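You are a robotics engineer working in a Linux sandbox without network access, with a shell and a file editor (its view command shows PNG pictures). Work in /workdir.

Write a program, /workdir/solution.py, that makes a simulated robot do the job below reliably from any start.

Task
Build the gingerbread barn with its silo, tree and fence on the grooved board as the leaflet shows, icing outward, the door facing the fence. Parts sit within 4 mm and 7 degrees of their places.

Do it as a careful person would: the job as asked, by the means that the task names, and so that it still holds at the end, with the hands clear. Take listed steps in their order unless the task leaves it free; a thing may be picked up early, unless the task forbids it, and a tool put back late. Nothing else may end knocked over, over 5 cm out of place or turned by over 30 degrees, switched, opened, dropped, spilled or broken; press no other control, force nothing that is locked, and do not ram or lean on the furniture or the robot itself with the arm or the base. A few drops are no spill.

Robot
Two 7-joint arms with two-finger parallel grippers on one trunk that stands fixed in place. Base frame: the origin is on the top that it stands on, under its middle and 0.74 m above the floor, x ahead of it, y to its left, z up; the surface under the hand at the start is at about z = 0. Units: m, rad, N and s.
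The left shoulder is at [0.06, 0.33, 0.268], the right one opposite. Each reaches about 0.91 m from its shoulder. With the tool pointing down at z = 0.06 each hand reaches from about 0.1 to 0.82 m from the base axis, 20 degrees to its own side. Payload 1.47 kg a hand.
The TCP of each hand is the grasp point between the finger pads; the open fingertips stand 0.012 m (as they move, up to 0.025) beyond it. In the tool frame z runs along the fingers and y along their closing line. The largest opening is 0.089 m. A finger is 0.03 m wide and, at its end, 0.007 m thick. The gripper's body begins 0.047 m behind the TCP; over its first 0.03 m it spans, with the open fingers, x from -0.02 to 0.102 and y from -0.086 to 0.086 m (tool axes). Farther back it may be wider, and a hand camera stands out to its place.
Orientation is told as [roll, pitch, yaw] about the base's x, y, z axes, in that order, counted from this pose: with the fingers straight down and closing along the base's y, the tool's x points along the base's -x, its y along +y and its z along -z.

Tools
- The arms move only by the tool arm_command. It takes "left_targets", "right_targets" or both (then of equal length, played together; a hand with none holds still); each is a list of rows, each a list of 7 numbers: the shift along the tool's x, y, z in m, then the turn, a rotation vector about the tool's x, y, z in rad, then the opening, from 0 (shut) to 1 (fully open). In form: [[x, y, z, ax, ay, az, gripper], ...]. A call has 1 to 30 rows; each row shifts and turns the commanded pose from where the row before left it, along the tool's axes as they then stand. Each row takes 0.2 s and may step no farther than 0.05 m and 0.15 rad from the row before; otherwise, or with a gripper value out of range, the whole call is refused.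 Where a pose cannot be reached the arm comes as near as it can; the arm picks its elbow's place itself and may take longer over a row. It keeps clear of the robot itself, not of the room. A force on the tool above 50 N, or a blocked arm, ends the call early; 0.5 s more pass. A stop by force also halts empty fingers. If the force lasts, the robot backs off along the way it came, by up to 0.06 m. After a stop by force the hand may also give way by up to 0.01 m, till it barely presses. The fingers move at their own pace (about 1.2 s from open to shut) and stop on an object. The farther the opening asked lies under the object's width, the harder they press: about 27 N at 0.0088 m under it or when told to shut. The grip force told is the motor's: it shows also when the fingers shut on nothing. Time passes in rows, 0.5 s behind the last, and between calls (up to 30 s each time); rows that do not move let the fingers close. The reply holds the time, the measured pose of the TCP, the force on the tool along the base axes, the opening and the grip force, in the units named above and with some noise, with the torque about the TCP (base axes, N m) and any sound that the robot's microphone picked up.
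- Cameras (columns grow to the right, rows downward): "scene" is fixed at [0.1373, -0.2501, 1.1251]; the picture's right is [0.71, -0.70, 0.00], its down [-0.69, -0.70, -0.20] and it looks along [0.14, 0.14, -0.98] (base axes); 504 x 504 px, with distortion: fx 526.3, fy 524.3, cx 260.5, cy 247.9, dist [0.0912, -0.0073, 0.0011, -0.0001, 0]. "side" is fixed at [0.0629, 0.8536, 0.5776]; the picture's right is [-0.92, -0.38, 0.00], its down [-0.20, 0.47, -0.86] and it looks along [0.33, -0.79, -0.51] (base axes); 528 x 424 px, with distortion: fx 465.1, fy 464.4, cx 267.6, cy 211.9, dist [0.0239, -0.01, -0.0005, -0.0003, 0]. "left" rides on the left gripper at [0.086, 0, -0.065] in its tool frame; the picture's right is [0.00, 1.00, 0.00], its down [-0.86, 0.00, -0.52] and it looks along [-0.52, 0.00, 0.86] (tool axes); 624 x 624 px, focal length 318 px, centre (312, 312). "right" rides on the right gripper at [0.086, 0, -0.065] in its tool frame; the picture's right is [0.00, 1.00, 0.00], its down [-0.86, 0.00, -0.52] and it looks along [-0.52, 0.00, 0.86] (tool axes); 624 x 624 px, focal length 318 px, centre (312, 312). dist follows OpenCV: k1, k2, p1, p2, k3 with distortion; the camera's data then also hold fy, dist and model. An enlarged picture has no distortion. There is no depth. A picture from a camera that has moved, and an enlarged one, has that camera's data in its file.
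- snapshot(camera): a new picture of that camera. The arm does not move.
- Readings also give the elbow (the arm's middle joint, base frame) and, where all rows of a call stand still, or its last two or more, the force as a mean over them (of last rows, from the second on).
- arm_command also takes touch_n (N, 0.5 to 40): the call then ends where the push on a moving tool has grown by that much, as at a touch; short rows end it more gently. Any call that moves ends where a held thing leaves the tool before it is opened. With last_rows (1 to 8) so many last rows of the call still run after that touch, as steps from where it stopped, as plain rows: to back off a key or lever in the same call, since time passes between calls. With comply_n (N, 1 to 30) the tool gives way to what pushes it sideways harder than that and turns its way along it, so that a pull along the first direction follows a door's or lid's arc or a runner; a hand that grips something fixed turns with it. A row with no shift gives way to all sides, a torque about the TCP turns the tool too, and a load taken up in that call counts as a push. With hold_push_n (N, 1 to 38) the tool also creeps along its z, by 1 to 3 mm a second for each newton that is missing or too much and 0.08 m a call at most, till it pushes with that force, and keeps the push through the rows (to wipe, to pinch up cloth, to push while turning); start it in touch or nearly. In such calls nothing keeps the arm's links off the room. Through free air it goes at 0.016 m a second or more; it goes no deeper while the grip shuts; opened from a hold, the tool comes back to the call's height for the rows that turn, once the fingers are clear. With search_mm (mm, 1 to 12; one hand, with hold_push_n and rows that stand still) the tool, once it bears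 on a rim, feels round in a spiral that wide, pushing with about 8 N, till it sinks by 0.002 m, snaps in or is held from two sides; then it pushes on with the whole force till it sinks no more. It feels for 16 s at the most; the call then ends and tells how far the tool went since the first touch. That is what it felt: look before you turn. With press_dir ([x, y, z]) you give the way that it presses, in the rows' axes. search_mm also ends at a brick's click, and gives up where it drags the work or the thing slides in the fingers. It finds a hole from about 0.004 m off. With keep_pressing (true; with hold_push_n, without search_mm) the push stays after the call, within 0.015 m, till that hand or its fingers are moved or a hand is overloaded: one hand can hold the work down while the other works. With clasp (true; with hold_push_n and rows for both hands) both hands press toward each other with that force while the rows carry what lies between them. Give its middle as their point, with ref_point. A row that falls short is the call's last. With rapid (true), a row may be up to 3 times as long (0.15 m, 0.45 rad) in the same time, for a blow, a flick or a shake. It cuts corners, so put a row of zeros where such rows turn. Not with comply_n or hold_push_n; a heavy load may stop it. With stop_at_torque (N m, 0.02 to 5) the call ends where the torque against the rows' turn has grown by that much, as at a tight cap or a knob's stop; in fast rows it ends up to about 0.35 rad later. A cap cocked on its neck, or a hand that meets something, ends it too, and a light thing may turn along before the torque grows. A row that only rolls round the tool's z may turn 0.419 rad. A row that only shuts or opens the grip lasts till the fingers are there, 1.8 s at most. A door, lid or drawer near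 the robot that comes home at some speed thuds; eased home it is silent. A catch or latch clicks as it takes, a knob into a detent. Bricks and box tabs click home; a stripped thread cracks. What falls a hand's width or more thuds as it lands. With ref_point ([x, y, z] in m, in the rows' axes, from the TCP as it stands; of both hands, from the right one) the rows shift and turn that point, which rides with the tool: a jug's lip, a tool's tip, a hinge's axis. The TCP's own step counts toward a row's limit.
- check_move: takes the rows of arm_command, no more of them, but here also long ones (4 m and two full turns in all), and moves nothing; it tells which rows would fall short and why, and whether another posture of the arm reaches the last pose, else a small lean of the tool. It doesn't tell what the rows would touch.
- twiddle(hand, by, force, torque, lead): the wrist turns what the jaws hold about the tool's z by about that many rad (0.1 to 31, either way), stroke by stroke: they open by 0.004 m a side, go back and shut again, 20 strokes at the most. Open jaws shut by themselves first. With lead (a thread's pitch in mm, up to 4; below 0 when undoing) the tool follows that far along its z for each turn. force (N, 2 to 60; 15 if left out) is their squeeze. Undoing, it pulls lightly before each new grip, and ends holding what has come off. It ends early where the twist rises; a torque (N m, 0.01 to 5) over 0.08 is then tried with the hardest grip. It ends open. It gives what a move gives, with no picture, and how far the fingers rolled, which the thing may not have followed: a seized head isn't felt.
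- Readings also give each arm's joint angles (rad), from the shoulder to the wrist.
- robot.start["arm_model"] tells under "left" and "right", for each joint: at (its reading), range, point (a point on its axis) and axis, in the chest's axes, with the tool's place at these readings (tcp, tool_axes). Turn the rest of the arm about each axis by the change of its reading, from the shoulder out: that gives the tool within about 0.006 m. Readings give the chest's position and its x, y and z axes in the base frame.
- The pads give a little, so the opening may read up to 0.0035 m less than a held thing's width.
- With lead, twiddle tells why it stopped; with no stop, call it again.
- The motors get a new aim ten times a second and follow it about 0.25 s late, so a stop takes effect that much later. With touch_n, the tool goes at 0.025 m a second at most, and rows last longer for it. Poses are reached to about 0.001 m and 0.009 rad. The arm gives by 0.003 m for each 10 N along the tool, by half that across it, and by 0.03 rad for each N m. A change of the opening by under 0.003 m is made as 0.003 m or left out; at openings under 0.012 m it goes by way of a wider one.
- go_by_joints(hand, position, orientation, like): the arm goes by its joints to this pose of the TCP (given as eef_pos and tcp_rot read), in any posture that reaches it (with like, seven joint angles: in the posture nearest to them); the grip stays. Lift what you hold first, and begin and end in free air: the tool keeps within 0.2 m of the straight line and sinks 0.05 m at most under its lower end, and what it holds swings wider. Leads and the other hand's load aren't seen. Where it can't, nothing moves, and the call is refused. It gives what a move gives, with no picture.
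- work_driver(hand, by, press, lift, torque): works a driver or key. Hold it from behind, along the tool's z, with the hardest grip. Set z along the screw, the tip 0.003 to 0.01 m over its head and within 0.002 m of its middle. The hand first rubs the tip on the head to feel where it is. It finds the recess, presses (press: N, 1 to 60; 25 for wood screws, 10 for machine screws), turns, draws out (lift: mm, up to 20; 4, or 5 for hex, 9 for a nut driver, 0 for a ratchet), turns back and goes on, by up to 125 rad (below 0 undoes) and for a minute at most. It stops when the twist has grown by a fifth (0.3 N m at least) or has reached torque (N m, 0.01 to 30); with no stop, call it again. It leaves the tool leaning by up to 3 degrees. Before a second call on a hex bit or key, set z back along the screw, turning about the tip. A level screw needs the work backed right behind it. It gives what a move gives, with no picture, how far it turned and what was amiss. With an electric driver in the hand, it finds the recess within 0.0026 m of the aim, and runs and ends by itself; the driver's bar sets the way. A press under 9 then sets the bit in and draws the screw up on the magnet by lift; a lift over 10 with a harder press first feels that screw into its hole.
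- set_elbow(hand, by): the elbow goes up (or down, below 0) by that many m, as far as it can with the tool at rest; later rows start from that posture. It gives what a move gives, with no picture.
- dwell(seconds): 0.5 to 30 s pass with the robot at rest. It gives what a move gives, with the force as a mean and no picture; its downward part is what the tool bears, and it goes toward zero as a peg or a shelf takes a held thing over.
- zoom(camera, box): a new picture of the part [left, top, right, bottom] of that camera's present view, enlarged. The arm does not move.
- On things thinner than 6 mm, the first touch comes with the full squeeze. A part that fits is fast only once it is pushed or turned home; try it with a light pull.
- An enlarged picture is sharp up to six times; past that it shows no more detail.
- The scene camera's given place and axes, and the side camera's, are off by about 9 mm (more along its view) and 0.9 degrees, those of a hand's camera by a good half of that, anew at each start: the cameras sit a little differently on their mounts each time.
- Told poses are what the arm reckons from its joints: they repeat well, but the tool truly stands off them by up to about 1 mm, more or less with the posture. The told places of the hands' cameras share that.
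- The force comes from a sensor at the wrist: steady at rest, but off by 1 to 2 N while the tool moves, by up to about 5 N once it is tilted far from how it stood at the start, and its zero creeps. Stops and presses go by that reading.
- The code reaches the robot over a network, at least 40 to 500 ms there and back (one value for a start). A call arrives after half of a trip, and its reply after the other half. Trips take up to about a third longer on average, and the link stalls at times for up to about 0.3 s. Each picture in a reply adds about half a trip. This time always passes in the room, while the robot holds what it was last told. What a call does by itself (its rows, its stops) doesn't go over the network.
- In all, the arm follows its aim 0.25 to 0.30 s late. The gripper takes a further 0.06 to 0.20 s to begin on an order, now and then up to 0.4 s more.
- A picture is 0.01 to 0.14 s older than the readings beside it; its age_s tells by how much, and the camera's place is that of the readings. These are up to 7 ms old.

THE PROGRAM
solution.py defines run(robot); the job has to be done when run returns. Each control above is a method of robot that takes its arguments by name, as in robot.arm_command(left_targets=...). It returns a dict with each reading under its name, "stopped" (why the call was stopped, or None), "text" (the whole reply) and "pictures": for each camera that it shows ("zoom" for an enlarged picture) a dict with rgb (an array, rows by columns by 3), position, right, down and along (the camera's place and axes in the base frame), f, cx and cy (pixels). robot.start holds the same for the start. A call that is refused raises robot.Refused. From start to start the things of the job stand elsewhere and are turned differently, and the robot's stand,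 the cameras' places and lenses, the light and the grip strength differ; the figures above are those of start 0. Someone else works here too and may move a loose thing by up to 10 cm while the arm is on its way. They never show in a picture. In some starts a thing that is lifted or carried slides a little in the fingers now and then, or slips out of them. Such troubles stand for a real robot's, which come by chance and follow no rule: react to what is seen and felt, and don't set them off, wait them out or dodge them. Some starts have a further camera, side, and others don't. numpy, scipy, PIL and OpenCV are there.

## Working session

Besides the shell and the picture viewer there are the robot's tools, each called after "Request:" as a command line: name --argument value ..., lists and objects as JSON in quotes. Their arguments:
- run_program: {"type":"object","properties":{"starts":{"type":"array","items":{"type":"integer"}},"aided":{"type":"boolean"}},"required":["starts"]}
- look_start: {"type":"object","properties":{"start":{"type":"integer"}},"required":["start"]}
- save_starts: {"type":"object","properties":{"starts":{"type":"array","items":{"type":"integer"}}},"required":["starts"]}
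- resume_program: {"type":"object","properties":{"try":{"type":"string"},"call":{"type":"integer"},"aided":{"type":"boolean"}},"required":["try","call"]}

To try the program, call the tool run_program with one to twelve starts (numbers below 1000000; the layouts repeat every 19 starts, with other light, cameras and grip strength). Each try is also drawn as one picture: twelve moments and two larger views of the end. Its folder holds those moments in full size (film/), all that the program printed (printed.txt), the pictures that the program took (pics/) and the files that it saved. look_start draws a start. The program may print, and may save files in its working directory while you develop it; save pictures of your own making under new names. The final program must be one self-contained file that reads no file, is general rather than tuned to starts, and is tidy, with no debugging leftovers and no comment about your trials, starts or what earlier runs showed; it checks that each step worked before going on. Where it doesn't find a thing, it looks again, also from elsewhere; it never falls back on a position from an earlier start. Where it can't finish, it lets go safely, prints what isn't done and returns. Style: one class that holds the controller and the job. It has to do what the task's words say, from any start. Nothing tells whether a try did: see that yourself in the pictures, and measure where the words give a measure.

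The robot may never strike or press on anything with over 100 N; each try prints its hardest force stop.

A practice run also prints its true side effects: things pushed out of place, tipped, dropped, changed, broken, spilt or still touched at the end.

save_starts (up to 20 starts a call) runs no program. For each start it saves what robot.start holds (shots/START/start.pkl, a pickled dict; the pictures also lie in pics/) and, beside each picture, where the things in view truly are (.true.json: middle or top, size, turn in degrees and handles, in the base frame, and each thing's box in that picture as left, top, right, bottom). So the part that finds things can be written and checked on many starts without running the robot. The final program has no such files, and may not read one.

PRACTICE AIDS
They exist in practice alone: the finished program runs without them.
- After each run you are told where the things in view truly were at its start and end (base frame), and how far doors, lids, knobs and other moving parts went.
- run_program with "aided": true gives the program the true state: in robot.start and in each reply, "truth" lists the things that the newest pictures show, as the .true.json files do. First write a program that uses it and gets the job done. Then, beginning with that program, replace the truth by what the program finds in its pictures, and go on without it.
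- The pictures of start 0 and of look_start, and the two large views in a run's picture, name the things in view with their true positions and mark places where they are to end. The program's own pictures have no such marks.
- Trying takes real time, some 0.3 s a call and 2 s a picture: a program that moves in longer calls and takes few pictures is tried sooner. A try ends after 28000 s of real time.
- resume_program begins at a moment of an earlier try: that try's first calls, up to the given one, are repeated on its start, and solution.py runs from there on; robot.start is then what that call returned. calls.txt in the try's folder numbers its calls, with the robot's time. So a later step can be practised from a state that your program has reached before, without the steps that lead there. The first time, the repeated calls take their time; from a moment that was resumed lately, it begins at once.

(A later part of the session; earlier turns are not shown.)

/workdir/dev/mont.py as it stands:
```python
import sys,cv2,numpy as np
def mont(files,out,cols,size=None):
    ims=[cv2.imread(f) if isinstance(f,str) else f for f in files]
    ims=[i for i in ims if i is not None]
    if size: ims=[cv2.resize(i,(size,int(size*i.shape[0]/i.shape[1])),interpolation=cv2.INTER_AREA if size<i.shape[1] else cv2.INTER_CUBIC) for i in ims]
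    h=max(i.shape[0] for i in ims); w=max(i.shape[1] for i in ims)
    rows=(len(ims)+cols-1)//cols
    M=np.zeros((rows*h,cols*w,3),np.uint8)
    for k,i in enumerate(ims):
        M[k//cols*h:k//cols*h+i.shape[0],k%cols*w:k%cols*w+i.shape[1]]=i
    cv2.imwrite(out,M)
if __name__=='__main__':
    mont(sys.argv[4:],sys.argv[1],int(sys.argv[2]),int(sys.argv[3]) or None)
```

Request:
run_program --starts '[0,3,5,6,7,8,9,10,11,12]' --aided true

```text
start 0: the program ran to its end; ended at 733 s after 455 calls; force stops 0; side effects: none; picture: runs/030_start0/film.png
truly, at the start (base frame, m): grooved cake board middle [0.315, 0.054, 0.01], turned -83.0 degrees; door gable middle [0.377, 0.279, 0.055], turned -94.0 degrees; window gable middle [0.317, -0.193, 0.055], turned -96.0 degrees; gingerbread wall middle [0.325, 0.282, 0.034], turned -94.0 degrees; gingerbread roof middle [0.103, 0.193, 0.012], turned -34.0 degrees; gingerbread wall middle [0.265, -0.187, 0.034], turned -96.0 degrees; gingerbread roof middle [0.378, -0.464, 0.012], turned -71.0 degrees; peppermint stick middle [0.353, 0.419, 0.02], turned 170.0 degrees; gingerbread silo middle [0.439, -0.202, 0.043], turned -44.0 degrees; candy dome middle [0.434, -0.113, 0.015], turned -171.0 degrees; gingerbread tree middle [0.214, -0.181, 0.044], turned -96.0 degrees; gingerbread fence middle [0.274, 0.286, 0.025], turned -94.0 degrees; gingerbread leaflet middle [0.614, 0.113, 0.133], turned -96.0 degrees; biscuit rest middle [0.265, -0.187, 0.009], turned -96.0 degrees; biscuit rest middle [0.325, 0.282, 0.009], turned -94.0 degrees; mixing bowl middle [0.585, -0.45, 0.058], turned -90.0 degrees
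truly, at the end (base frame, m): grooved cake board middle [0.315, 0.054, 0.01], turned -83.0 degrees; door gable middle [0.287, 0.088, 0.057], turned -83.0 degrees; window gable middle [0.381, 0.1, 0.057], turned 98.0 degrees; gingerbread wall middle [0.329, 0.136, 0.036], turned -173.0 degrees; gingerbread roof middle [0.329, 0.129, 0.092], turned -83.0 degrees; gingerbread wall middle [0.338, 0.053, 0.036], turned 7.0 degrees; gingerbread roof middle [0.339, 0.059, 0.092], turned -83.0 degrees; peppermint stick middle [0.336, 0.094, 0.113], turned 96.0 degrees; gingerbread silo middle [0.37, -0.014, 0.051], turned -28.0 degrees; candy dome middle [0.37, -0.014, 0.102], turned -141.0 degrees; gingerbread tree middle [0.284, -0.027, 0.046], turned -83.0 degrees; gingerbread fence middle [0.238, 0.082, 0.027], turned 97.0 degrees
seated 11 hops 23 ['TROUBLE 225 roof the roof is not where i', '  MOVED gingerbread roof [-58.    29.   ']

start 3: the program ran to its end; ended at 849 s after 464 calls; force stops 0; side effects: none; picture: runs/030_start3/film.png
truly, at the start (base frame, m): grooved cake board middle [0.303, 0.131, 0.01], turned 171.0 degrees; door gable middle [0.295, 0.33, 0.055], turned -106.0 degrees; window gable middle [0.354, -0.079, 0.055], turned -89.0 degrees; gingerbread wall middle [0.245, 0.345, 0.034], turned -106.0 degrees; gingerbread roof middle [0.18, 0.495, 0.012], turned -68.0 degrees; gingerbread wall middle [0.302, -0.08, 0.034], turned -89.0 degrees; gingerbread roof middle [0.097, -0.185, 0.012], turned -128.0 degrees; peppermint stick middle [0.475, 0.401, 0.02], turned 170.0 degrees; gingerbread silo middle [0.103, 0.028, 0.043], turned -136.0 degrees; candy dome middle [0.439, -0.029, 0.015], turned 162.0 degrees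; gingerbread tree middle [0.25, -0.081, 0.044], turned -89.0 degrees; gingerbread fence middle [0.195, 0.359, 0.025], turned -106.0 degrees; biscuit rest middle [0.302, -0.08, 0.009], turned -89.0 degrees; gingerbread leaflet middle [0.589, 0.08, 0.133], turned -92.0 degrees; biscuit rest middle [0.245, 0.345, 0.009], turned -106.0 degrees; candy rest middle [0.475, 0.401, 0.01], turned -100.0 degrees
truly, at the end (base frame, m): grooved cake board middle [0.303, 0.131, 0.01], turned 171.0 degrees; door gable middle [0.344, 0.148, 0.057], turned 172.0 degrees; window gable middle [0.329, 0.055, 0.057], turned -8.0 degrees; gingerbread wall middle [0.378, 0.095, 0.036], turned 82.0 degrees; gingerbread roof middle [0.302, 0.107, 0.092], turned 171.0 degrees; gingerbread wall middle [0.295, 0.107, 0.036], turned -98.0 degrees; gingerbread roof middle [0.422, 0.087, 0.019], turned -9.0 degrees; peppermint stick middle [0.389, 0.094, 0.069], turned 171.0 degrees; gingerbread silo middle [0.223, 0.096, 0.051], turned -157.0 degrees; candy dome middle [0.223, 0.097, 0.102], turned -160.0 degrees; gingerbread tree middle [0.233, 0.182, 0.046], turned -9.0 degrees; gingerbread fence middle [0.351, 0.197, 0.027], turned -9.0 degrees
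seated 11 hops 13 []

start 5: the program ran to its end; ended at 548 s after 324 calls; force stops 0; side effects: none; picture: runs/030_start5/film.png
truly, at the start (base frame, m): grooved cake board middle [0.338, 0.101, 0.01], turned -97.0 degrees; door gable middle [0.477, 0.331, 0.055], turned -88.0 degrees; window gable middle [0.352, -0.115, 0.055], turned -90.0 degrees; gingerbread wall middle [0.425, 0.329, 0.034], turned -88.0 degrees; gingerbread roof middle [0.257, 0.437, 0.012], turned 54.0 degrees; gingerbread wall middle [0.3, -0.115, 0.034], turned -90.0 degrees; gingerbread roof middle [0.45, -0.157, 0.012], turned -151.0 degrees; peppermint stick middle [0.376, 0.483, 0.02], turned 179.0 degrees; gingerbread silo middle [0.286, -0.335, 0.043], turned 111.0 degrees; candy dome middle [0.179, -0.029, 0.015], turned 73.0 degrees; gingerbread tree middle [0.248, -0.115, 0.044], turned -90.0 degrees; gingerbread fence middle [0.373, 0.328, 0.025], turned -88.0 degrees; biscuit rest middle [0.425, 0.329, 0.009], turned -88.0 degrees; biscuit rest middle [0.3, -0.115, 0.009], turned -90.0 degrees; candy rest middle [0.376, 0.483, 0.01], turned -91.0 degrees; gingerbread leaflet middle [0.639, 0.054, 0.133], turned -89.0 degrees
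truly, at the end (base frame, m): grooved cake board middle [0.338, 0.101, 0.01], turned -97.0 degrees; door gable middle [0.32, 0.142, 0.057], turned -97.0 degrees; window gable middle [0.414, 0.131, 0.057], turned 83.0 degrees; gingerbread wall middle [0.371, 0.178, 0.036], turned 174.0 degrees; gingerbread roof middle [0.372, 0.172, 0.092], turned -97.0 degrees; gingerbread wall middle [0.362, 0.095, 0.036], turned -7.0 degrees; gingerbread roof middle [0.364, 0.101, 0.092], turned -97.0 degrees; peppermint stick middle [0.368, 0.137, 0.113], turned -97.0 degrees; gingerbread silo middle [0.286, -0.335, 0.043], turned 111.0 degrees; candy dome middle [0.179, -0.029, 0.015], turned 73.0 degrees; gingerbread tree middle [0.248, -0.115, 0.044], turned -90.0 degrees; gingerbread fence middle [0.373, 0.328, 0.025], turned -88.0 degrees; biscuit rest middle [0.3, -0.115, 0.009], turned -90.0 degrees; mixing bowl middle [0.585, -0.4, 0.058], turned -90.0 degrees
EXC IndexError('list index out of range')
seated 7 hops 9 ['TROUBLE 320 silo the silo is not where i']

start 6: the program ran to its end; ended at 881 s after 465 calls; force stops 0; side effects: none; picture: runs/030_start6/film.png
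truly, at the start (base frame, m): grooved cake board middle [0.231, 0.137, 0.01], turned 84.0 degrees; door gable middle [0.328, 0.377, 0.055], turned -74.0 degrees; window gable middle [0.405, -0.07, 0.055], turned -87.0 degrees; gingerbread wall middle [0.278, 0.362, 0.034], turned -74.0 degrees; gingerbread roof middle [0.441, 0.318, 0.012], turned -14.0 degrees; gingerbread wall middle [0.353, -0.072, 0.034], turned -87.0 degrees; gingerbread roof middle [0.177, -0.239, 0.012], turned 75.0 degrees; peppermint stick middle [0.325, 0.58, 0.02], turned 177.0 degrees; gingerbread silo middle [0.122, -0.126, 0.043], turned -9.0 degrees; candy dome middle [0.41, -0.313, 0.015], turned -119.0 degrees; gingerbread tree middle [0.301, -0.075, 0.044], turned -87.0 degrees; gingerbread fence middle [0.228, 0.348, 0.025], turned -74.0 degrees; gingerbread leaflet middle [0.626, 0.125, 0.133], turned -88.0 degrees; biscuit rest middle [0.353, -0.072, 0.009], turned -87.0 degrees; biscuit rest middle [0.278, 0.362, 0.009], turned -74.0 degrees; mixing bowl middle [0.585, -0.35, 0.058], turned -90.0 degrees
truly, at the end (base frame, m): grooved cake board middle [0.231, 0.137, 0.01], turned 84.0 degrees; door gable middle [0.251, 0.096, 0.057], turned 84.0 degrees; window gable middle [0.157, 0.106, 0.057], turned -96.0 degrees; gingerbread wall middle [0.207, 0.143, 0.036], turned 174.0 degrees; gingerbread roof middle [0.209, 0.136, 0.092], turned -96.0 degrees; gingerbread wall middle [0.2, 0.059, 0.036], turned -5.0 degrees; gingerbread roof middle [0.2, 0.066, 0.092], turned 84.0 degrees; peppermint stick middle [0.204, 0.101, 0.113], turned 84.0 degrees; gingerbread silo middle [0.193, 0.214, 0.051], turned -95.0 degrees; candy dome middle [0.192, 0.215, 0.102], turned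 -4.0 degrees; gingerbread tree middle [0.279, 0.208, 0.046], turned -96.0 degrees; gingerbread fence middle [0.3, 0.092, 0.027], turned -96.0 degrees
seated 11 hops 16 []

start 7: the program ran to its end; ended at 410 s after 196 calls; force stops 0; side effects: gb back is still touched; picture: runs/030_start7/film.png
truly, at the start (base frame, m): grooved cake board middle [0.249, 0.055, 0.01], turned 168.0 degrees; door gable middle [0.266, 0.289, 0.055], turned -69.0 degrees; window gable middle [0.37, -0.149, 0.055], turned -64.0 degrees; gingerbread wall middle [0.218, 0.271, 0.034], turned -69.0 degrees; gingerbread roof middle [0.278, 0.481, 0.012], turned -49.0 degrees; gingerbread wall middle [0.323, -0.171, 0.034], turned -64.0 degrees; gingerbread roof middle [0.214, -0.335, 0.012], turned -43.0 degrees; peppermint stick middle [0.403, 0.4, 0.02], turned 171.0 degrees; gingerbread silo middle [0.061, -0.171, 0.043], turned 149.0 degrees; candy dome middle [0.374, -0.299, 0.015], turned 4.0 degrees; gingerbread tree middle [0.276, -0.194, 0.044], turned -64.0 degrees; gingerbread fence middle [0.169, 0.253, 0.025], turned -69.0 degrees; biscuit rest middle [0.323, -0.171, 0.009], turned -64.0 degrees; gingerbread leaflet middle [0.628, 0.024, 0.133], turned -92.0 degrees; mixing bowl middle [0.585, -0.45, 0.058], turned -90.0 degrees; biscuit rest middle [0.218, 0.271, 0.009], turned -69.0 degrees
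truly, at the end (base frame, m): grooved cake board middle [0.249, 0.055, 0.01], turned 168.0 degrees; door gable middle [0.266, 0.289, 0.055], turned -69.0 degrees; window gable middle [0.272, -0.025, 0.085], turned -12.0 degrees; gingerbread wall middle [0.218, 0.271, 0.034], turned -69.0 degrees; gingerbread roof middle [0.278, 0.481, 0.012], turned -49.0 degrees; gingerbread wall middle [0.323, -0.172, 0.034], turned -64.0 degrees; gingerbread roof middle [0.214, -0.335, 0.012], turned -43.0 degrees; peppermint stick middle [0.403, 0.4, 0.02], turned 171.0 degrees; gingerbread silo middle [0.061, -0.171, 0.043], turned 149.0 degrees; candy dome middle [0.374, -0.299, 0.015], turned 4.0 degrees; gingerbread tree middle [0.276, -0.194, 0.044], turned -64.0 degrees; gingerbread fence middle [0.169, 0.253, 0.025], turned -69.0 degrees; biscuit rest middle [0.323, -0.171, 0.009], turned -64.0 degrees; biscuit rest middle [0.218, 0.271, 0.009], turned -69.0 degrees; gingerbread leaflet middle [0.628, 0.024, 0.133], turned -92.0 degrees
EXC Trouble('the window gable does not go in')
seated 0 hops 19 ['TROUBLE 192 window gable the window gabl', '  MOVED window gable [-0.97 -3.45  4.05]']

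start 8: the program ran to its end; ended at 787 s after 447 calls; force stops 0; side effects: none; picture: runs/030_start8/film.png
truly, at the start (base frame, m): grooved cake board middle [0.349, 0.171, 0.01], turned -7.0 degrees; door gable middle [0.326, 0.388, 0.055], turned -115.0 degrees; window gable middle [0.364, -0.081, 0.055], turned -98.0 degrees; gingerbread wall middle [0.279, 0.41, 0.034], turned -115.0 degrees; gingerbread roof middle [0.263, 0.583, 0.012], turned 148.0 degrees; gingerbread wall middle [0.313, -0.074, 0.034], turned -98.0 degrees; gingerbread roof middle [0.162, -0.237, 0.012], turned -10.0 degrees; peppermint stick middle [0.406, 0.564, 0.02], turned -163.0 degrees; gingerbread silo middle [0.515, -0.119, 0.043], turned 21.0 degrees; candy dome middle [0.432, -0.05, 0.015], turned -125.0 degrees; gingerbread tree middle [0.261, -0.066, 0.044], turned -98.0 degrees; gingerbread fence middle [0.232, 0.432, 0.025], turned -115.0 degrees; candy rest middle [0.406, 0.564, 0.01], turned -73.0 degrees; gingerbread leaflet middle [0.63, 0.153, 0.133], turned -92.0 degrees; enamel dough pan middle [0.585, 0.65, 0.038], turned -90.0 degrees; biscuit rest middle [0.313, -0.074, 0.009], turned -98.0 degrees
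truly, at the end (base frame, m): grooved cake board middle [0.349, 0.171, 0.01], turned -7.0 degrees; door gable middle [0.309, 0.152, 0.057], turned -7.0 degrees; window gable middle [0.32, 0.246, 0.057], turned 173.0 degrees; gingerbread wall middle [0.356, 0.195, 0.036], turned 83.0 degrees; gingerbread roof middle [0.279, 0.203, 0.092], turned -7.0 degrees; gingerbread wall middle [0.274, 0.204, 0.036], turned -97.0 degrees; gingerbread roof middle [0.35, 0.195, 0.092], turned 173.0 degrees; peppermint stick middle [0.315, 0.2, 0.113], turned 173.0 degrees; gingerbread silo middle [0.428, 0.207, 0.051], turned 43.0 degrees; candy dome middle [0.429, 0.207, 0.102], turned -98.0 degrees; gingerbread tree middle [0.42, 0.121, 0.046], turned -7.0 degrees; gingerbread fence middle [0.303, 0.104, 0.027], turned 173.0 degrees
seated 11 hops 24 []

start 9: the program ran to its end; ended at 769 s after 459 calls; force stops 0; side effects: none; picture: runs/030_start9/film.png
truly, at the start (base frame, m): grooved cake board middle [0.283, 0.128, 0.01], turned 10.0 degrees; door gable middle [0.271, 0.371, 0.055], turned -66.0 degrees; window gable middle [0.275, -0.067, 0.055], turned -86.0 degrees; gingerbread wall middle [0.223, 0.349, 0.034], turned -66.0 degrees; gingerbread roof middle [0.276, 0.597, 0.012], turned -73.0 degrees; gingerbread wall middle [0.223, -0.07, 0.034], turned -86.0 degrees; gingerbread roof middle [0.271, -0.294, 0.012], turned 117.0 degrees; peppermint stick middle [0.381, 0.439, 0.02], turned 157.0 degrees; gingerbread silo middle [0.5, -0.088, 0.043], turned 123.0 degrees; candy dome middle [0.506, -0.182, 0.015], turned 79.0 degrees; gingerbread tree middle [0.171, -0.074, 0.044], turned -86.0 degrees; gingerbread fence middle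 [0.176, 0.328, 0.025], turned -66.0 degrees; gingerbread leaflet middle [0.567, 0.247, 0.133], turned -94.0 degrees; biscuit rest middle [0.223, -0.07, 0.009], turned -86.0 degrees; biscuit rest middle [0.223, 0.349, 0.009], turned -66.0 degrees; mixing bowl middle [0.585, -0.35, 0.058], turned -90.0 degrees
truly, at the end (base frame, m): grooved cake board middle [0.283, 0.128, 0.01], turned 10.0 degrees; door gable middle [0.249, 0.098, 0.057], turned 9.0 degrees; window gable middle [0.234, 0.192, 0.057], turned -171.0 degrees; gingerbread wall middle [0.283, 0.151, 0.036], turned 100.0 degrees; gingerbread roof middle [0.276, 0.15, 0.092], turned -171.0 degrees; gingerbread wall middle [0.2, 0.138, 0.036], turned -81.0 degrees; gingerbread roof middle [0.206, 0.138, 0.092], turned 9.0 degrees; peppermint stick middle [0.241, 0.144, 0.113], turned -171.0 degrees; gingerbread silo middle [0.349, 0.185, 0.051], turned 157.0 degrees; candy dome middle [0.348, 0.186, 0.102], turned 129.0 degrees; gingerbread tree middle [0.364, 0.101, 0.046], turned 10.0 degrees; gingerbread fence middle [0.258, 0.05, 0.027], turned -170.0 degrees
seated 11 hops 19 []

start 10: the program ran to its end; ended at 871 s after 420 calls; force stops 0; side effects: none; picture: runs/030_start10/film.png
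truly, at the start (base frame, m): grooved cake board middle [0.405, 0.042, 0.01], turned -87.0 degrees; door gable middle [0.227, 0.181, 0.055], turned -68.0 degrees; window gable middle [0.233, -0.115, 0.055], turned -114.0 degrees; gingerbread wall middle [0.179, 0.161, 0.034], turned -68.0 degrees; gingerbread roof middle [0.273, 0.495, 0.012], turned -132.0 degrees; gingerbread wall middle [0.186, -0.094, 0.034], turned -114.0 degrees; gingerbread roof middle [0.326, -0.481, 0.012], turned 2.0 degrees; peppermint stick middle [0.394, 0.413, 0.02], turned -161.0 degrees; gingerbread silo middle [0.387, -0.253, 0.043], turned 123.0 degrees; candy dome middle [0.396, -0.173, 0.015], turned 44.0 degrees; gingerbread tree middle [0.138, -0.073, 0.044], turned -114.0 degrees; gingerbread fence middle [0.131, 0.142, 0.025], turned -68.0 degrees; gingerbread leaflet middle [0.629, 0.049, 0.133], turned -90.0 degrees; mixing bowl middle [0.585, -0.45, 0.058], turned -90.0 degrees; biscuit rest middle [0.186, -0.094, 0.009], turned -114.0 degrees; biscuit rest middle [0.179, 0.161, 0.009], turned -68.0 degrees
truly, at the end (base frame, m): grooved cake board middle [0.405, 0.042, 0.01], turned -87.0 degrees; door gable middle [0.38, 0.079, 0.057], turned -87.0 degrees; window gable middle [0.474, 0.084, 0.057], turned 93.0 degrees; gingerbread wall middle [0.425, 0.123, 0.036], turned -177.0 degrees; gingerbread roof middle [0.426, 0.117, 0.092], turned 93.0 degrees; gingerbread wall middle [0.429, 0.04, 0.036], turned 3.0 degrees; gingerbread roof middle [0.429, 0.046, 0.092], turned 93.0 degrees; peppermint stick middle [0.428, 0.082, 0.113], turned -87.0 degrees; gingerbread silo middle [0.456, -0.029, 0.051], turned 160.0 degrees; candy dome middle [0.456, -0.029,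 0.102], turned 62.0 degrees; gingerbread tree middle [0.369, -0.035, 0.046], turned -87.0 degrees; gingerbread fence middle [0.331, 0.076, 0.027], turned -87.0 degrees
seated 11 hops 15 []

start 11: the program ran to its end; ended at 802 s after 494 calls; force stops 0; side effects: none; picture: runs/030_start11/film.png
truly, at the start (base frame, m): grooved cake board middle [0.235, 0.149, 0.01], turned -81.0 degrees; door gable middle [0.296, 0.397, 0.055], turned -96.0 degrees; window gable middle [0.247, -0.115, 0.055], turned -112.0 degrees; gingerbread wall middle [0.244, 0.403, 0.034], turned -96.0 degrees; gingerbread roof middle [0.17, 0.579, 0.012], turned 138.0 degrees; gingerbread wall middle [0.199, -0.096, 0.034], turned -112.0 degrees; gingerbread roof middle [0.249, -0.252, 0.012], turned -54.0 degrees; peppermint stick middle [0.292, 0.548, 0.02], turned -154.0 degrees; gingerbread silo middle [0.405, 0.055, 0.043], turned -108.0 degrees; candy dome middle [0.36, -0.026, 0.015], turned 126.0 degrees; gingerbread tree middle [0.151, -0.076, 0.044], turned -112.0 degrees; gingerbread fence middle [0.192, 0.408, 0.025], turned -96.0 degrees; biscuit rest middle [0.199, -0.096, 0.009], turned -112.0 degrees; gingerbread leaflet middle [0.573, 0.185, 0.133], turned -88.0 degrees; candy rest middle [0.292, 0.548, 0.01], turned -64.0 degrees; mixing bowl middle [0.535, -0.35, 0.058], turned -90.0 degrees
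truly, at the end (base frame, m): grooved cake board middle [0.235, 0.149, 0.01], turned -81.0 degrees; door gable middle [0.206, 0.183, 0.057], turned -81.0 degrees; window gable middle [0.299, 0.198, 0.057], turned 99.0 degrees; gingerbread wall middle [0.247, 0.231, 0.036], turned -171.0 degrees; gingerbread roof middle [0.25, 0.226, 0.092], turned 99.0 degrees; gingerbread wall middle [0.259, 0.149, 0.036], turned 9.0 degrees; gingerbread roof middle [0.258, 0.155, 0.092], turned -81.0 degrees; peppermint stick middle [0.254, 0.19, 0.113], turned 99.0 degrees; gingerbread silo middle [0.293, 0.083, 0.051], turned -114.0 degrees; candy dome middle [0.293, 0.083, 0.102], turned 129.0 degrees; gingerbread tree middle [0.208, 0.067, 0.046], turned -81.0 degrees; gingerbread fence middle [0.158, 0.175, 0.027], turned -81.0 degrees
seated 11 hops 15 []

start 12: the program ran to its end; ended at 834 s after 411 calls; force stops 0; side effects: none; picture: runs/030_start12/film.png
truly, at the start (base frame, m): grooved cake board middle [0.401, 0.165, 0.01], turned -96.0 degrees; door gable middle [0.421, 0.372, 0.055], turned -93.0 degrees; window gable middle [0.347, -0.071, 0.055], turned -81.0 degrees; gingerbread wall middle [0.369, 0.375, 0.034], turned -93.0 degrees; gingerbread roof middle [0.207, 0.144, 0.012], turned 41.0 degrees; gingerbread wall middle [0.295, -0.08, 0.034], turned -81.0 degrees; gingerbread roof middle [0.266, -0.259, 0.012], turned -172.0 degrees; peppermint stick middle [0.313, 0.518, 0.02], turned -156.0 degrees; gingerbread silo middle [0.422, -0.268, 0.043], turned 120.0 degrees; candy dome middle [0.432, -0.029, 0.015], turned -114.0 degrees; gingerbread tree middle [0.244, -0.089, 0.044], turned -81.0 degrees; gingerbread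 fence middle [0.317, 0.378, 0.025], turned -93.0 degrees; biscuit rest middle [0.369, 0.375, 0.009], turned -93.0 degrees; biscuit rest middle [0.295, -0.08, 0.009], turned -81.0 degrees; gingerbread leaflet middle [0.628, 0.203, 0.133], turned -92.0 degrees; candy rest middle [0.313, 0.518, 0.01], turned -66.0 degrees
truly, at the end (base frame, m): grooved cake board middle [0.401, 0.165, 0.01], turned -96.0 degrees; door gable middle [0.382, 0.205, 0.057], turned -96.0 degrees; window gable middle [0.476, 0.196, 0.057], turned 84.0 degrees; gingerbread wall middle [0.433, 0.242, 0.036], turned 175.0 degrees; gingerbread roof middle [0.432, 0.236, 0.092], turned 84.0 degrees; gingerbread wall middle [0.425, 0.159, 0.036], turned -6.0 degrees; gingerbread roof middle [0.312, -0.208, 0.012], turned -172.0 degrees; peppermint stick middle [0.42, 0.133, 0.014], turned 92.0 degrees; gingerbread silo middle [0.439, 0.087, 0.051], turned 141.0 degrees; candy dome middle [0.44, 0.087, 0.102], turned -96.0 degrees; gingerbread tree middle [0.354, 0.093, 0.046], turned -96.0 degrees; gingerbread fence middle [0.333, 0.209, 0.027], turned 85.0 degrees
seated 10 hops 11 ['TROUBLE 242 roof the right hand did not ']
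```

```bash
cd /workdir; for s in 0 3 5 6 7 8 9 10 11 12; do echo "== $s"; grep -E "TROUBLE|MOVED|LIES|GRIP CH" runs/030_start$s/log.txt | cut -c1-200 | head -8;  grep -E "lowered" runs/030_start$s/log.txt | awk '{n=$4; if($5=="gable"){n=$4; $5=""; $0=$0}; c[n]++} END{for(k in c) printf "%s:%d ",k,c[k]; print ""}'; grep "truth-in-hand" runs/030_start$s/log.txt | python3 -c "
import sys,re
import numpy as np
v=[np.array(re.search(r'\[(.*?)\]',l).group(1).split(),float) for l in sys.stdin]
print('big in-hand errors',[x.round(1).tolist() for x in v if np.linalg.norm(x)>2.3][:8])"; grep " slide " runs/030_start$s/log.txt | grep -vE "slide [a-z ]+ (-2|-1|0|1|2) " | cut -c1-130 | head -5; done
```

```text
== 0
TROUBLE 225 roof the roof is not where it was {'left': (14.8, 0.2), 'right': (36.5, 0.0)}
  LIES gingerbread roof [0.103, 0.193, 0.012] yaw -34.0 tilt 0
  LIES gingerbread roof [0.32, -0.435, 0.012] yaw -75.0 tilt 0
  MOVED gingerbread roof [-58.    29.     0.25] [0.32, -0.435, 0.012] yaw -75.0 was -71 tilt 0
window:1 fence:1 silo:8 tree:5 wall:2 dome:1 roof:2 stick:1 door:2 
big in-hand errors [[-0.3, 0.3, -4.2]]
[247 t=398.6] slide roof 4 27.1 12.28 [-23.18  11.62  12.28 -14.73   3.88  13.38  27.1   17.82  15.87  13.24   6.17 -15.35]
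[249 t=400.6] slide roof 4 25.93 13.56 [-22.35   8.56  13.56   2.57   8.61  14.71  25.93  11.59  13.12  13.59   0.43 -19.74]
== 3
[455] GRIP CHANGED (4.2, 6.4) (20.3, 6.1000000000000005)
window:1 fence:1 silo:1 tree:1 wall:4 dome:1 roof:2 stick:1 door:1 
big in-hand errors [[2.2, -0.8, -3.8], [-0.6, 0.1, 2.9], [-0.3, 0.3, 2.5]]
[288 t=514.1] slide roof 4 38.15 5.78 [-48.05 -37.17   5.78  24.6   20.23  29.25  38.15  27.77  -7.53 -35.42 -56.77 -81.63]
[290 t=517.5] slide roof 4 34.56 2.311 [-55.52 -22.12   2.31  21.5   14.11  25.99  34.56  25.22 -12.73 -30.3  -50.94 -80.59]
== 5
TROUBLE 320 silo the silo is not where it was {'left': (19.599999999999998, 0.1), 'right': (54.5, 0.0)}
  LIES gingerbread silo [0.286, -0.335, 0.043] yaw 111.0 tilt 0
window:3 wall:2 roof:2 stick:1 door:1 
big in-hand errors [[0.6, -0.1, -3.4], [-0.2, 0.6, -3.4]]
[252 t=422.7] slide roof 3 83.59 28.75 [-60.23 -24.32  28.75  53.58  74.72  83.59  79.11  60.13  10.5  -38.08 -69.49 -87.77]
[254 t=425.8] slide roof 3 77.85 15.42 [-67.76 -42.85  15.42  45.26  69.58  77.85  69.39  32.29 -15.21 -41.42 -47.72 -58.04]
[256 t=428.0] slide roof 3 77.82 15.58 [-69.56 -42.41  15.58  48.14  68.01  77.82  63.26  31.79 -13.22 -39.03 -46.28 -53.61]
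== 6
window:1 fence:2 silo:5 tree:1 wall:2 dome:1 roof:2 stick:1 door:1 
big in-hand errors [[-0.4, -0.2, -3.2], [2.7, 0.1, -4.3]]
[123 t=222.6] slide window gable 3 65.64 63.44 [60.08 60.5  63.44 63.02 63.67 65.64 63.33 62.   59.11 57.58 57.2  56.88]
[265 t=496.9] slide roof 5 65.78 -27.8 [-40.69 -32.02 -27.8    4.88  19.51  45.92  50.66  65.78  52.72  29.71   4.86 -11.33]
[267 t=500.8] slide roof 5 66.74 -40.21 [-56.01 -47.29 -40.21  -4.74  12.49  42.29  52.32  66.74  51.41  32.63   3.06 -14.17]
== 7
TROUBLE 192 window gable the window gable does not go in {'left': (17.3, 0.1), 'right': (6.5, 18.4)}
  LIES door gable [0.266, 0.289, 0.055] yaw -69.0 tilt 0
  LIES window gable [0.272, -0.025, 0.085] yaw -12.0 tilt 1
  MOVED window gable [-0.97 -3.45  4.05] [0.272, -0.025, 0.085] yaw -12.0 was -12 tilt 1
window:19 
big in-hand errors [[-0.2, 0.1, 9.0], [-0.2, 0.1, 9.0], [-0.1, -0.2, -3.8], [0.2, 0.3, 3.0], [-0.1, 0.3, -4.2], [0.6, 0.1, -4.0], [-0.1, 0.4, 6.4]]
[124 t=255.5] slide window gable 9 74.68 31.19 [21.73 26.17 31.19 33.2  36.86 40.76 48.19 51.49 59.49 61.71 68.06 74.68]
[126 t=259.8] slide window gable 13 76.37 25.86 [27.02 27.51 25.86 36.02 38.65 44.33 47.59 53.15 62.24 62.01 72.42 73.85]
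[128 t=262.8] slide window gable 10 77.26 41.76 [36.58 40.11 41.76 45.4  45.75 48.8  50.58 52.15 62.97 64.23 71.36 75.67]
[131 t=270.4] slide window gable 11 77.11 28.3 [28.06 29.49 28.3  32.65 37.06 43.06 47.89 52.73 60.17 62.89 72.05 73.42]
[134 t=277.4] slide window gable 11 76.01 34.25 [31.23 36.1  34.25 39.1  40.59 42.08 49.02 55.68 60.71 63.1  73.25 73.92]
== 8
window:1 fence:1 silo:3 tree:5 wall:2 dome:5 roof:2 stick:1 door:4 
big in-hand errors [[0.2, 0.6, 2.2]]
== 9
window:1 fence:1 silo:6 tree:4 wall:2 dome:1 roof:2 stick:1 door:1 
big in-hand errors [[-0.1, -1.1, -3.6]]
[116 t=185.1] slide window gable 3 34.91 31.32 [21.45 24.43 31.32 31.35 33.14 34.91 25.87 29.23 27.69 29.77 30.01 30.12]
[286 t=481.9] slide roof 3 47.51 -34.18 [-112.95  -83.25  -34.18  -15.69   37.48   47.51   36.21   18.72    1.95  -52.26  -96.24 -
[288 t=484.8] slide roof 3 44.05 -44.64 [-117.28  -89.81  -44.64  -21.27   31.23   44.05   37.72   27.04    6.45  -38.75  -89.53  
== 10
window:1 fence:1 silo:3 tree:2 wall:3 dome:1 roof:2 stick:1 door:1 
big in-hand errors [[-0.2, -0.8, -4.6]]
[243 t=507.9] slide roof 4 88.77 29.27 [-76.32 -25.16  29.27  57.63  83.75  86.23  88.77  79.1   31.79 -13.62 -74.15 -93.58]
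[245 t=512.1] slide roof 4 62.47 23.31 [-80.46 -31.48  23.31  54.93  58.03  57.62  62.47  51.93  20.42 -19.12 -62.46 -60.23]
== 11
window:1 fence:2 silo:3 tree:2 wall:2 dome:1 roof:2 stick:1 door:1 
big in-hand errors []
== 12
[242] GRIP CHANGED (5.0, 18.9) (0.1, 16.299999999999997)
TROUBLE 242 roof the right hand did not arrive (stopped in row 9 (right hand): the held thing left the tool; the commanded pose is now the measured one) {'left': (15.4, 0.1), 'right': (16.299999999999
  LIES gingerbread roof [0.207, 0.144, 0.012] yaw 41.0 tilt 0
  LIES gingerbread roof [0.312, -0.208, 0.012] yaw -172.0 tilt 0
window:1 fence:1 silo:1 tree:1 wall:2 dome:1 roof:1 stick:1 door:2 
big in-hand errors [[-0.1, -0.2, 17.9], [-0.1, -0.2, 17.9], [1.2, -0.0, 5.4], [1.2, -0.0, 5.4]]
[187 t=369.1] slide wall 18 72.17 45.23 [43.04 43.5  45.23 45.39 46.61 47.6  49.2  48.49 50.36 50.35 51.51 52.93]
[189 t=373.4] slide wall 17 69.53 49.45 [47.02 48.76 49.45 51.34 50.81 52.51 52.42 53.6  54.72 54.57 55.88 52.07]
[191 t=376.4] slide wall 18 68.87 51.79 [50.55 51.83 51.79 53.41 53.36 54.74 55.05 55.65 56.88 55.72 52.79 53.87]
[266 t=529.2] slide roof 3 9.442 -91.53 [-112.1  -102.27  -91.53  -52.82   -3.22    9.44  -25.3   -60.66  -67.05  -59.59  -58.43  
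[268 t=533.5] slide roof 3 16.89 -96.78 [-116.72 -111.29  -96.78  -49.35    4.94   16.89  -21.78  -56.47  -58.27  -57.74  -52.11  
```

```bash
cd /workdir && grep -v "stopped in row" runs/030_start3/log.txt | awk '/plan roof/{f=1} f' | cut -c1-170 | head -60; echo; grep -v "stopped in row" runs/030_start7/log.txt | cut -c1-150 | sed -n '4,60p'
```

```text
[276 t=493.6] plan roof left 0 3.001 15
[279 t=499.2] refine roof 0.9578 [-0.36  0.06  0.3 ] [-0.14  0.03 -2.92]
[283 t=506.4] gripped roof 18.8 7.2
      truth-in-hand [ 0.72 -1.21 -0.8 ] yaw -0.3 tilt 40 open 18.8
[287 t=514.1] refine board 0.5839 [ 0.26  0.31 -0.06] [-0.58  1.84  2.63]
      truth-in-hand [-0.16 -1.06 -0.37] yaw -0.3 tilt 40 open 18.8
[288 t=514.1] slide roof 4 38.15 5.78 [-48.05 -37.17   5.78  24.6   20.23  29.25  38.15  27.77  -7.53 -35.42 -56.77 -81.63]
[288 t=514.1] in hand roof 0.8482 [-0.81 -0.75 -0.43] [ 4.59 -3.89  1.61]
[288 t=514.1] near seat 0.707 [-0.16 -0.01 -0.  ]
      truth-in-hand [ 2.17 -0.77 -3.84] yaw 0.4 tilt 39 open 18.8
[290 t=517.5] slide roof 4 34.56 2.311 [-55.52 -22.12   2.31  21.5   14.11  25.99  34.56  25.22 -12.73 -30.3  -50.94 -80.59]
[290 t=517.5] in hand roof 0.8505 [-0.78 -0.74 -0.42] [ 4.26 -3.14  2.16]
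[290 t=517.5] near seat 0.6602 [ 0.31 -0.08 -0.  ]
[291 t=523.6] lowered roof 0 True 0.1726 [0. 0.] [-0.02 -0.3   0.17]
[295 t=528.2] refine board 0.8627 [-0.34 -0.06 -0.11] [-1.44  0.59 -0.29]
[295 t=528.2] inspect roof 0 [0. 0. 0.] [-0. -0.  0.]
[300 t=537.1] plan roof left 0 2.39 15
[303 t=542.4] refine roof 0.9946 [-0.53 -0.19 -0.  ] [ 0.1   0.31 -3.62]
[307 t=549.6] gripped roof 18.8 7.1
[311] swivel left [ 0.35 -0.95  0.93  2.96  0.39  0.73  0.18] [-0.16  0.37  0.47]
      truth-in-hand [-0.65 -0.28 -0.12] yaw -0.5 tilt 40 open 18.3
[312 t=559.6] refine board 0.4267 [-0.03 -0.13  0.43] [-0.45 -0.04 -1.82]
      truth-in-hand [-0.65 -0.28 -0.12] yaw -0.5 tilt 40 open 18.3
[313 t=559.6] slide roof 0 47.66 47.66 [ -66.75   23.11   47.66    5.48  -69.29 -109.96  -86.    -66.67  -55.19  -59.42  -70.03  -68.39]
[313 t=559.6] in hand roof 0.9739 [-0.25 -0.2  -0.35] [ 5.54 -3.95  2.86]
[313 t=559.6] near seat 0.8353 [-0.01 -0.05  0.  ]
[314] swivel left [ 0.26 -0.83  0.98  2.96  0.39  0.58  0.17] [-0.14  0.34  0.49]
      truth-in-hand [-0.57 -0.01 -0.26] yaw -0.1 tilt 40 open 18.3
[315 t=563.5] slide roof 0 38.07 38.07 [ -75.43   11.83   38.07    3.72  -67.57 -112.25  -95.41  -68.23  -52.2   -50.68  -62.68  -63.78]
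[315 t=563.5] in hand roof 0.966 [-0.26 -0.22 -0.31] [ 4.8  -4.14  2.36]
[315 t=563.5] near seat 0.9482 [0.02 0.27 0.  ]
[316] swivel left [ 0.15 -0.72  1.05  2.96  0.36  0.45  0.17] [-0.12  0.31  0.51]
[316 t=569.5] lowered roof 0 True -0.0631 [0. 0.] [-0.98 -0.22 -0.06]
[320 t=574.4] refine board 0.9237 [ 0.01  0.16 -0.19] [-0.44  0.95 -0.06]
[320 t=574.4] inspect roof 0.9852 [-0.08 -0.72  0.12] [-0.8   1.04 -2.11]
[325 t=584.6] plan stick left 0 3.067 0
[328 t=590.2] refine stick 0.8881 [-0.13 -0.2   0.2 ] [-0.38  0.06 -2.33]
[332 t=597.0] gripped stick 11.3 8.4
      truth-in-hand [-0.1   1.08 -0.1 ] yaw 172.6 tilt 90 open 11.3
[336 t=604.1] refine board 0.8561 [-0.49 -0.03 -0.22] [-1.49 -0.48  0.42]
      truth-in-hand [-0.1   1.08 -0.1 ] yaw 172.6 tilt 90 open 11.3
[337 t=604.1] slide stick 0 35.13 35.13 [29.46 34.38 35.13 33.49 29.12 24.14 23.22 20.31 18.32 13.63 10.94  9.33]
[337 t=604.1] in hand stick 1 [-0.13  0.13 -0.14] [-0.11 -4.91  0.03]
[337 t=604.1] near seat 0.9286 [-0.29 -0.03 -0.  ]
      truth-in-hand [0.35 0.84 0.65] yaw -129.4 tilt 90 open 11.3
[339 t=607.9] slide stick 0 30.73 30.73 [24.67 29.58 30.73 26.49 23.74 22.31 17.05 14.91 14.35  8.92  6.18  6.72]
[339 t=607.9] in hand stick 0.9714 [-0.13  0.13 -0.14] [-0.13 -4.98 -0.15]
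[339 t=607.9] near seat 0.9125 [-0.01  0.08 -0.  ]
[340 t=613.5] lowered stick 0 True 2.018 [0. 0.] [ 0.24 -0.17  2.02]
[344 t=618.4] refine board 0.5351 [0.48 0.75 0.42] [-1.    0.17  6.37]
[344 t=618.4] inspect stick 0 [0.1 0.  0. ] [ 0.14 -0.   -5.21]
[352 t=637.3] plan silo right 0 0.02161 0
[355 t=642.6] refine silo 0.7313 [-0.95  0.23 -0.21] [  0.09   0.6  -20.68]
[359 t=650.5] gripped silo 36 7.5
      truth-in-hand [0.58 0.4  0.14] yaw 1.2 tilt 0 open 36.0
[363 t=656.8] refine board 0.7914 [ 0.29 -0.61 -0.3 ] [-0.28  0.24 -7.42]
      truth-in-hand [0.58 0.4  0.14] yaw 1.2 tilt 0 open 36.0
[364 t=656.8] slide silo 0 43.35 43.35 [  1.44  18.38  43.35  33.48  -1.14 -11.79 -21.9  -26.68 -27.42 -29.75 -29.75 -34.8 ]
[364 t=656.8] in hand silo 0.814 [ 0.    0.12 -0.02] [-0.4   0.48 -0.05]
[364 t=656.8] near seat 0.939 [ 0.11 -0.02  0.  ]

[96 t=204.4] calibrated right 6 0.9263 [-0.09  0.1  -0.01 -0.02  0.01  0.38 -4.5   1.95 -1.9   1.6   4.45 -4.86]
[100 t=213.3] plan window gable right 0 0.07057 0
[107 t=224.9] refine window gable 1 [-0.42  0.25  0.35] [ 0.23 -1.06 -3.51]
[111 t=235.0] gripped window gable 6.5 18.5
[115 t=241.8] gripped window gable 6.5 18.4
[119 t=248.6] gripped window gable 6.5 18.2
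      truth-in-hand [-0.18  0.08  8.95] yaw -0.3 tilt 0 open 6.5
[123 t=255.5] refine board 0.8781 [-0.19 -0.14  0.31] [1.84 1.34 1.31]
      truth-in-hand [-0.18  0.08  8.95] yaw -0.3 tilt 0 open 6.5
[124 t=255.5] slide window gable 9 74.68 31.19 [21.73 26.17 31.19 33.2  36.86 40.76 48.19 51.49 59.49 61.71 68.06 74.68]
[124 t=255.5] in hand window gable 0.8372 [ 0.   -0.16 -0.  ] [ 1.07  0.   -1.39]
[124 t=255.5] near seat 0.978 [ 0.01 -0.04 -0.  ]
      truth-in-hand [-0.16  0.11  0.05] yaw 0.1 tilt 0 open 6.5
[126 t=259.8] slide window gable 13 76.37 25.86 [27.02 27.51 25.86 36.02 38.65 44.33 47.59 53.15 62.24 62.01 72.42 73.85]
[126 t=259.8] in hand window gable 0.8506 [ 0. -0.  0.] [ 0.35 -0.   -1.6 ]
[126 t=259.8] near seat 0.8766 [-0.05 -0.15 -0.  ]
      truth-in-hand [-0.14 -0.17 -3.75] yaw -0.5 tilt 0 open 6.5
[128 t=262.8] slide window gable 10 77.26 41.76 [36.58 40.11 41.76 45.4  45.75 48.8  50.58 52.15 62.97 64.23 71.36 75.67]
[128 t=262.8] in hand window gable 0.8721 [-0.   -0.12  0.  ] [ 0.87 -0.   -1.46]
[128 t=262.8] near seat 0.9119 [ 0.1   0.14 -0.  ]
[129 t=268.5] lowered window gable 0 True 8.955 [0. 0.] [0.53 0.85 8.95]
      truth-in-hand [ 0.01  0.26 -0.55] yaw -0.4 tilt 0 open 6.5
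[131 t=270.4] slide window gable 11 77.11 28.3 [28.06 29.49 28.3  32.65 37.06 43.06 47.89 52.73 60.17 62.89 72.05 73.42]
[131 t=270.4] in hand window gable 0.8161 [-0.   -0.06  0.  ] [ 0.59 -0.   -1.41]
[131 t=270.4] near seat 0.8727 [ 0.1  -0.07 -0.  ]
[132 t=275.9] lowered window gable 1 True 8.456 [-1.1  0. ] [-1.8   0.29  8.46]
      truth-in-hand [ 0.11  0.29 -1.35] yaw -0.4 tilt 0 open 6.5
[134 t=277.4] slide window gable 11 76.01 34.25 [31.23 36.1  34.25 39.1  40.59 42.08 49.02 55.68 60.71 63.1  73.25 73.92]
[134 t=277.4] in hand window gable 0.8391 [-0.   -0.04 -0.  ] [ 0.44 -0.   -1.28]
[134 t=277.4] near seat 0.9538 [-0.22  0.25  0.  ]
[135 t=281.2] lowered window gable 2 True 12.66 [1.1 0. ] [ 0.88  0.3  12.66]
      truth-in-hand [0.15 0.28 2.95] yaw -0.4 tilt 0 open 6.5
[137 t=282.9] slide window gable 14 78.47 11.27 [10.15 11.48 11.27 25.21 25.77 28.82 34.34 36.44 42.38 46.17 50.47 57.29]
[137 t=282.9] in hand window gable 0.9333 [-0.   -0.26 -0.  ] [ 1.75 -0.   -1.84]
[137 t=282.9] near seat 0.9318 [ 0.12 -0.06 -0.  ]
[138 t=287.7] lowered window gable 3 True 9.459 [-0.55  0.96] [-1.13  0.85  9.46]
      truth-in-hand [ 0.3   0.29 -0.15] yaw -0.4 tilt 0 open 6.5
[140 t=289.4] slide window gable 13 72.73 12.87 [12.7  13.23 12.87 21.12 28.82 33.76 33.56 34.56 39.82 41.28 43.86 53.78]
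[140 t=289.4] in hand window gable 0.908 [ 0.   -0.33 -0.  ] [ 2.    0.   -1.45]
[140 t=289.4] near seat 0.8601 [-0.28  0.08 -0.  ]
[141 t=295.5] lowered window gable 4 True 5.461 [-0.55 -0.96] [-0.26 -0.38  5.46]
      truth-in-hand [-0.21 -0.14  0.85] yaw -0.4 tilt 0 open 6.5
[143 t=297.1] slide window gable 14 78.05 13.54 [13.75 10.42 13.54 24.11 32.41 33.29 34.74 39.66 44.25 45.71 49.77 57.6 ]
[143 t=297.1] in hand window gable 0.9333 [-0.   -0.26 -0.  ] [ 1.52 -0.   -1.45]
[143 t=297.1] near seat 0.9466 [ 0.23 -0.03 -0.  ]
[144 t=302.2] lowered window gable 5 True 8.864 [0.55 0.96] [0.09 0.99 8.86]
      truth-in-hand [-0.32  0.74 -0.15] yaw -0.4 tilt 0 open 6.5
[146 t=303.9] slide window gable 13 76.52 18.73 [14.21 12.49 18.73 31.1  32.65 38.42 36.7  38.82 43.38 45.15 51.42 56.46]
[146 t=303.9] in hand window gable 0.8966 [ 0.   -0.19  0.  ] [ 1.24  0.   -1.47]
[146 t=303.9] near seat 0.9192 [-0.   -0.22 -0.  ]
      truth-in-hand [ 0.51 -0.08  1.25] yaw -0.4 tilt 0 open 6.5
[148 t=306.9] slide window gable 14 76.78 12.06 [12.87 10.26 12.06 24.79 31.29 32.1  31.52 36.84 43.25 43.49 48.87 56.19]
[148 t=306.9] in hand window gable 0.8222 [-0.   -0.25 -0.  ] [ 1.47 -0.   -1.28]
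[148 t=306.9] near seat 0.9098 [ 0.11  0.25 -0.  ]
[149 t=312.2] lowered window gable 6 True 8.565 [ 0.55 -0.96] [-0.21 -0.28  8.56]
      truth-in-hand [-0.15  0.42 -0.05] yaw -0.4 tilt 0 open 6.5
[151 t=313.9] slide window gable 14 75.96 16.89 [12.82 14.96 16.89 21.38 29.56 34.93 36.78 34.26 36.73 41.21 49.28 51.8 ]
```

```bash
cd /workdir && cat dev/show.py dev/replay.py; tail -22 runs/030_start5/log.txt | head -12 | cut -c1-200
```

```text
import sys; sys.path.insert(0,'/workdir/dev')
from replay import *
from mont import mont
run=sys.argv[1]; b=builder(); ims=[]
overlay='-n' not in sys.argv
for n in [int(a) for a in sys.argv[2:] if a!='-n']:
    v=load(b,run,n); im=cv2.resize(v.raw[:,:,::-1],None,fx=1.25,fy=1.25,interpolation=cv2.INTER_CUBIC)
    for t in b.things:
        P=t.pose
        if any(b.things[i] is t for i in (v.d['load'] or [])): P=v.tool@t.held
        if P is not None and overlay: draw(b,v,t,P,im,up=1.25)
    cv2.putText(im,str(n),(5,25),0,0.8,(255,255,0),2); ims.append(im)
mont(ims,'/tmp/m.png',2 if len(ims)<=4 else 3,None if len(ims)<=4 else 560)
"""Offline replay of the views of a run."""
import sys,glob,json,pickle,numpy as np,cv2
sys.path.insert(0,'/workdir/dev')
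from main import *
np.set_printoptions(precision=2,suppress=True,linewidth=200)
class Fake:
    def __init__(s,start=0): s.start=pickle.load(open(f'/workdir/shots/{start}/start.pkl','rb'))
def builder(start=0): return BarnBuilder(Fake(start))
def index(run):
    out={}
    for f in sorted(glob.glob(f'{run}/pics/*.json')):
        if 'true' in f: continue
        j=json.load(open(f)); out.setdefault((tuple(j['position']),tuple(j['along']),round(j['f'],1),round(j['cx'],1),j.get('age_s')),f[:-5]+'.png')
    return out
_idx={}
def load(b,run,n):
    d=pickle.load(open(f'{run}/view{n:04d}.pkl','rb'))
    if run not in _idx: _idx[run]=index(run)
    p=d['pic']; f=_idx[run][(tuple(p['position']),tuple(p['along']),round(p['f'],1),round(p['cx'],1),p.get('age_s'))]
    p=dict(p); p['rgb']=cv2.imread(f)[:,:,::-1].copy()
    v=b.make_view(p,d['pose']); v.hand,v.tool=d['hand'],d['tool']
    if d['hand']: v.fingers=b.hand_model(d['opening'])
    b.things=[]
    for name,kind,pose,held,seat in d['things']:
        if kind not in b.shapes: kind='dome'; pose=None
        t=b.add(name,kind,pose); t.held=held
        if kind=='board': b.board=t
    v.d=d; v.file=f; v.raw=p['rgb']
    return v
def views(run): return [int(f[-8:-4]) for f in sorted(glob.glob(f'{run}/view*.pkl'))]
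def draw(b,v,thing,pose,im=None,reach=0.002,up=2):
    if im is None: im=cv2.resize(v.raw[:,:,::-1],None,fx=up,fy=up,interpolation=cv2.INTER_CUBIC)
    pts,ac,off,tr=b.measure(v,thing,pose,reach)
    for p,q,t in zip(b.project(v,pts),b.project(v,pts+ac*off[:,None]),tr):
        cv2.circle(im,tuple(((p+0.5)*up-0.5).round().astype(int).tolist()),1,(0,255,0),-1)
        if t>0.3: cv2.circle(im,tuple(((q+0.5)*up-0.5).round().astype(int).tolist()),1,(255,0,255),-1)
    return im
[320 t=544.6] refine silo 0.4851 [-0.17 -0.28 -0.01] [  0.26  -0.41 -46.43]
TROUBLE 320 silo the silo is not where it was {'left': (19.599999999999998, 0.1), 'right': (54.5, 0.0)}
  LIES gingerbread silo [0.286, -0.335, 0.043] yaw 111.0 tilt 0
Traceback (most recent call last):
  File "solution.py", line 1071, in run
    b.build()
    ~~~~~~~^^
  File "solution.py", line 951, in build
    self.install(part)
    ~~~~~~~~~~~~^^^^^^
  File "solution.py", line 1101, in _install
    return inner(self, part)
```

```bash
cd /workdir && python3 dev/show.py runs/030_start7 128 131 137 143 && cp /tmp/m.png /tmp/a.png && python3 dev/show.py runs/030_start5 320 && cp /tmp/m.png /tmp/b.png
```

```text
(no output)
```

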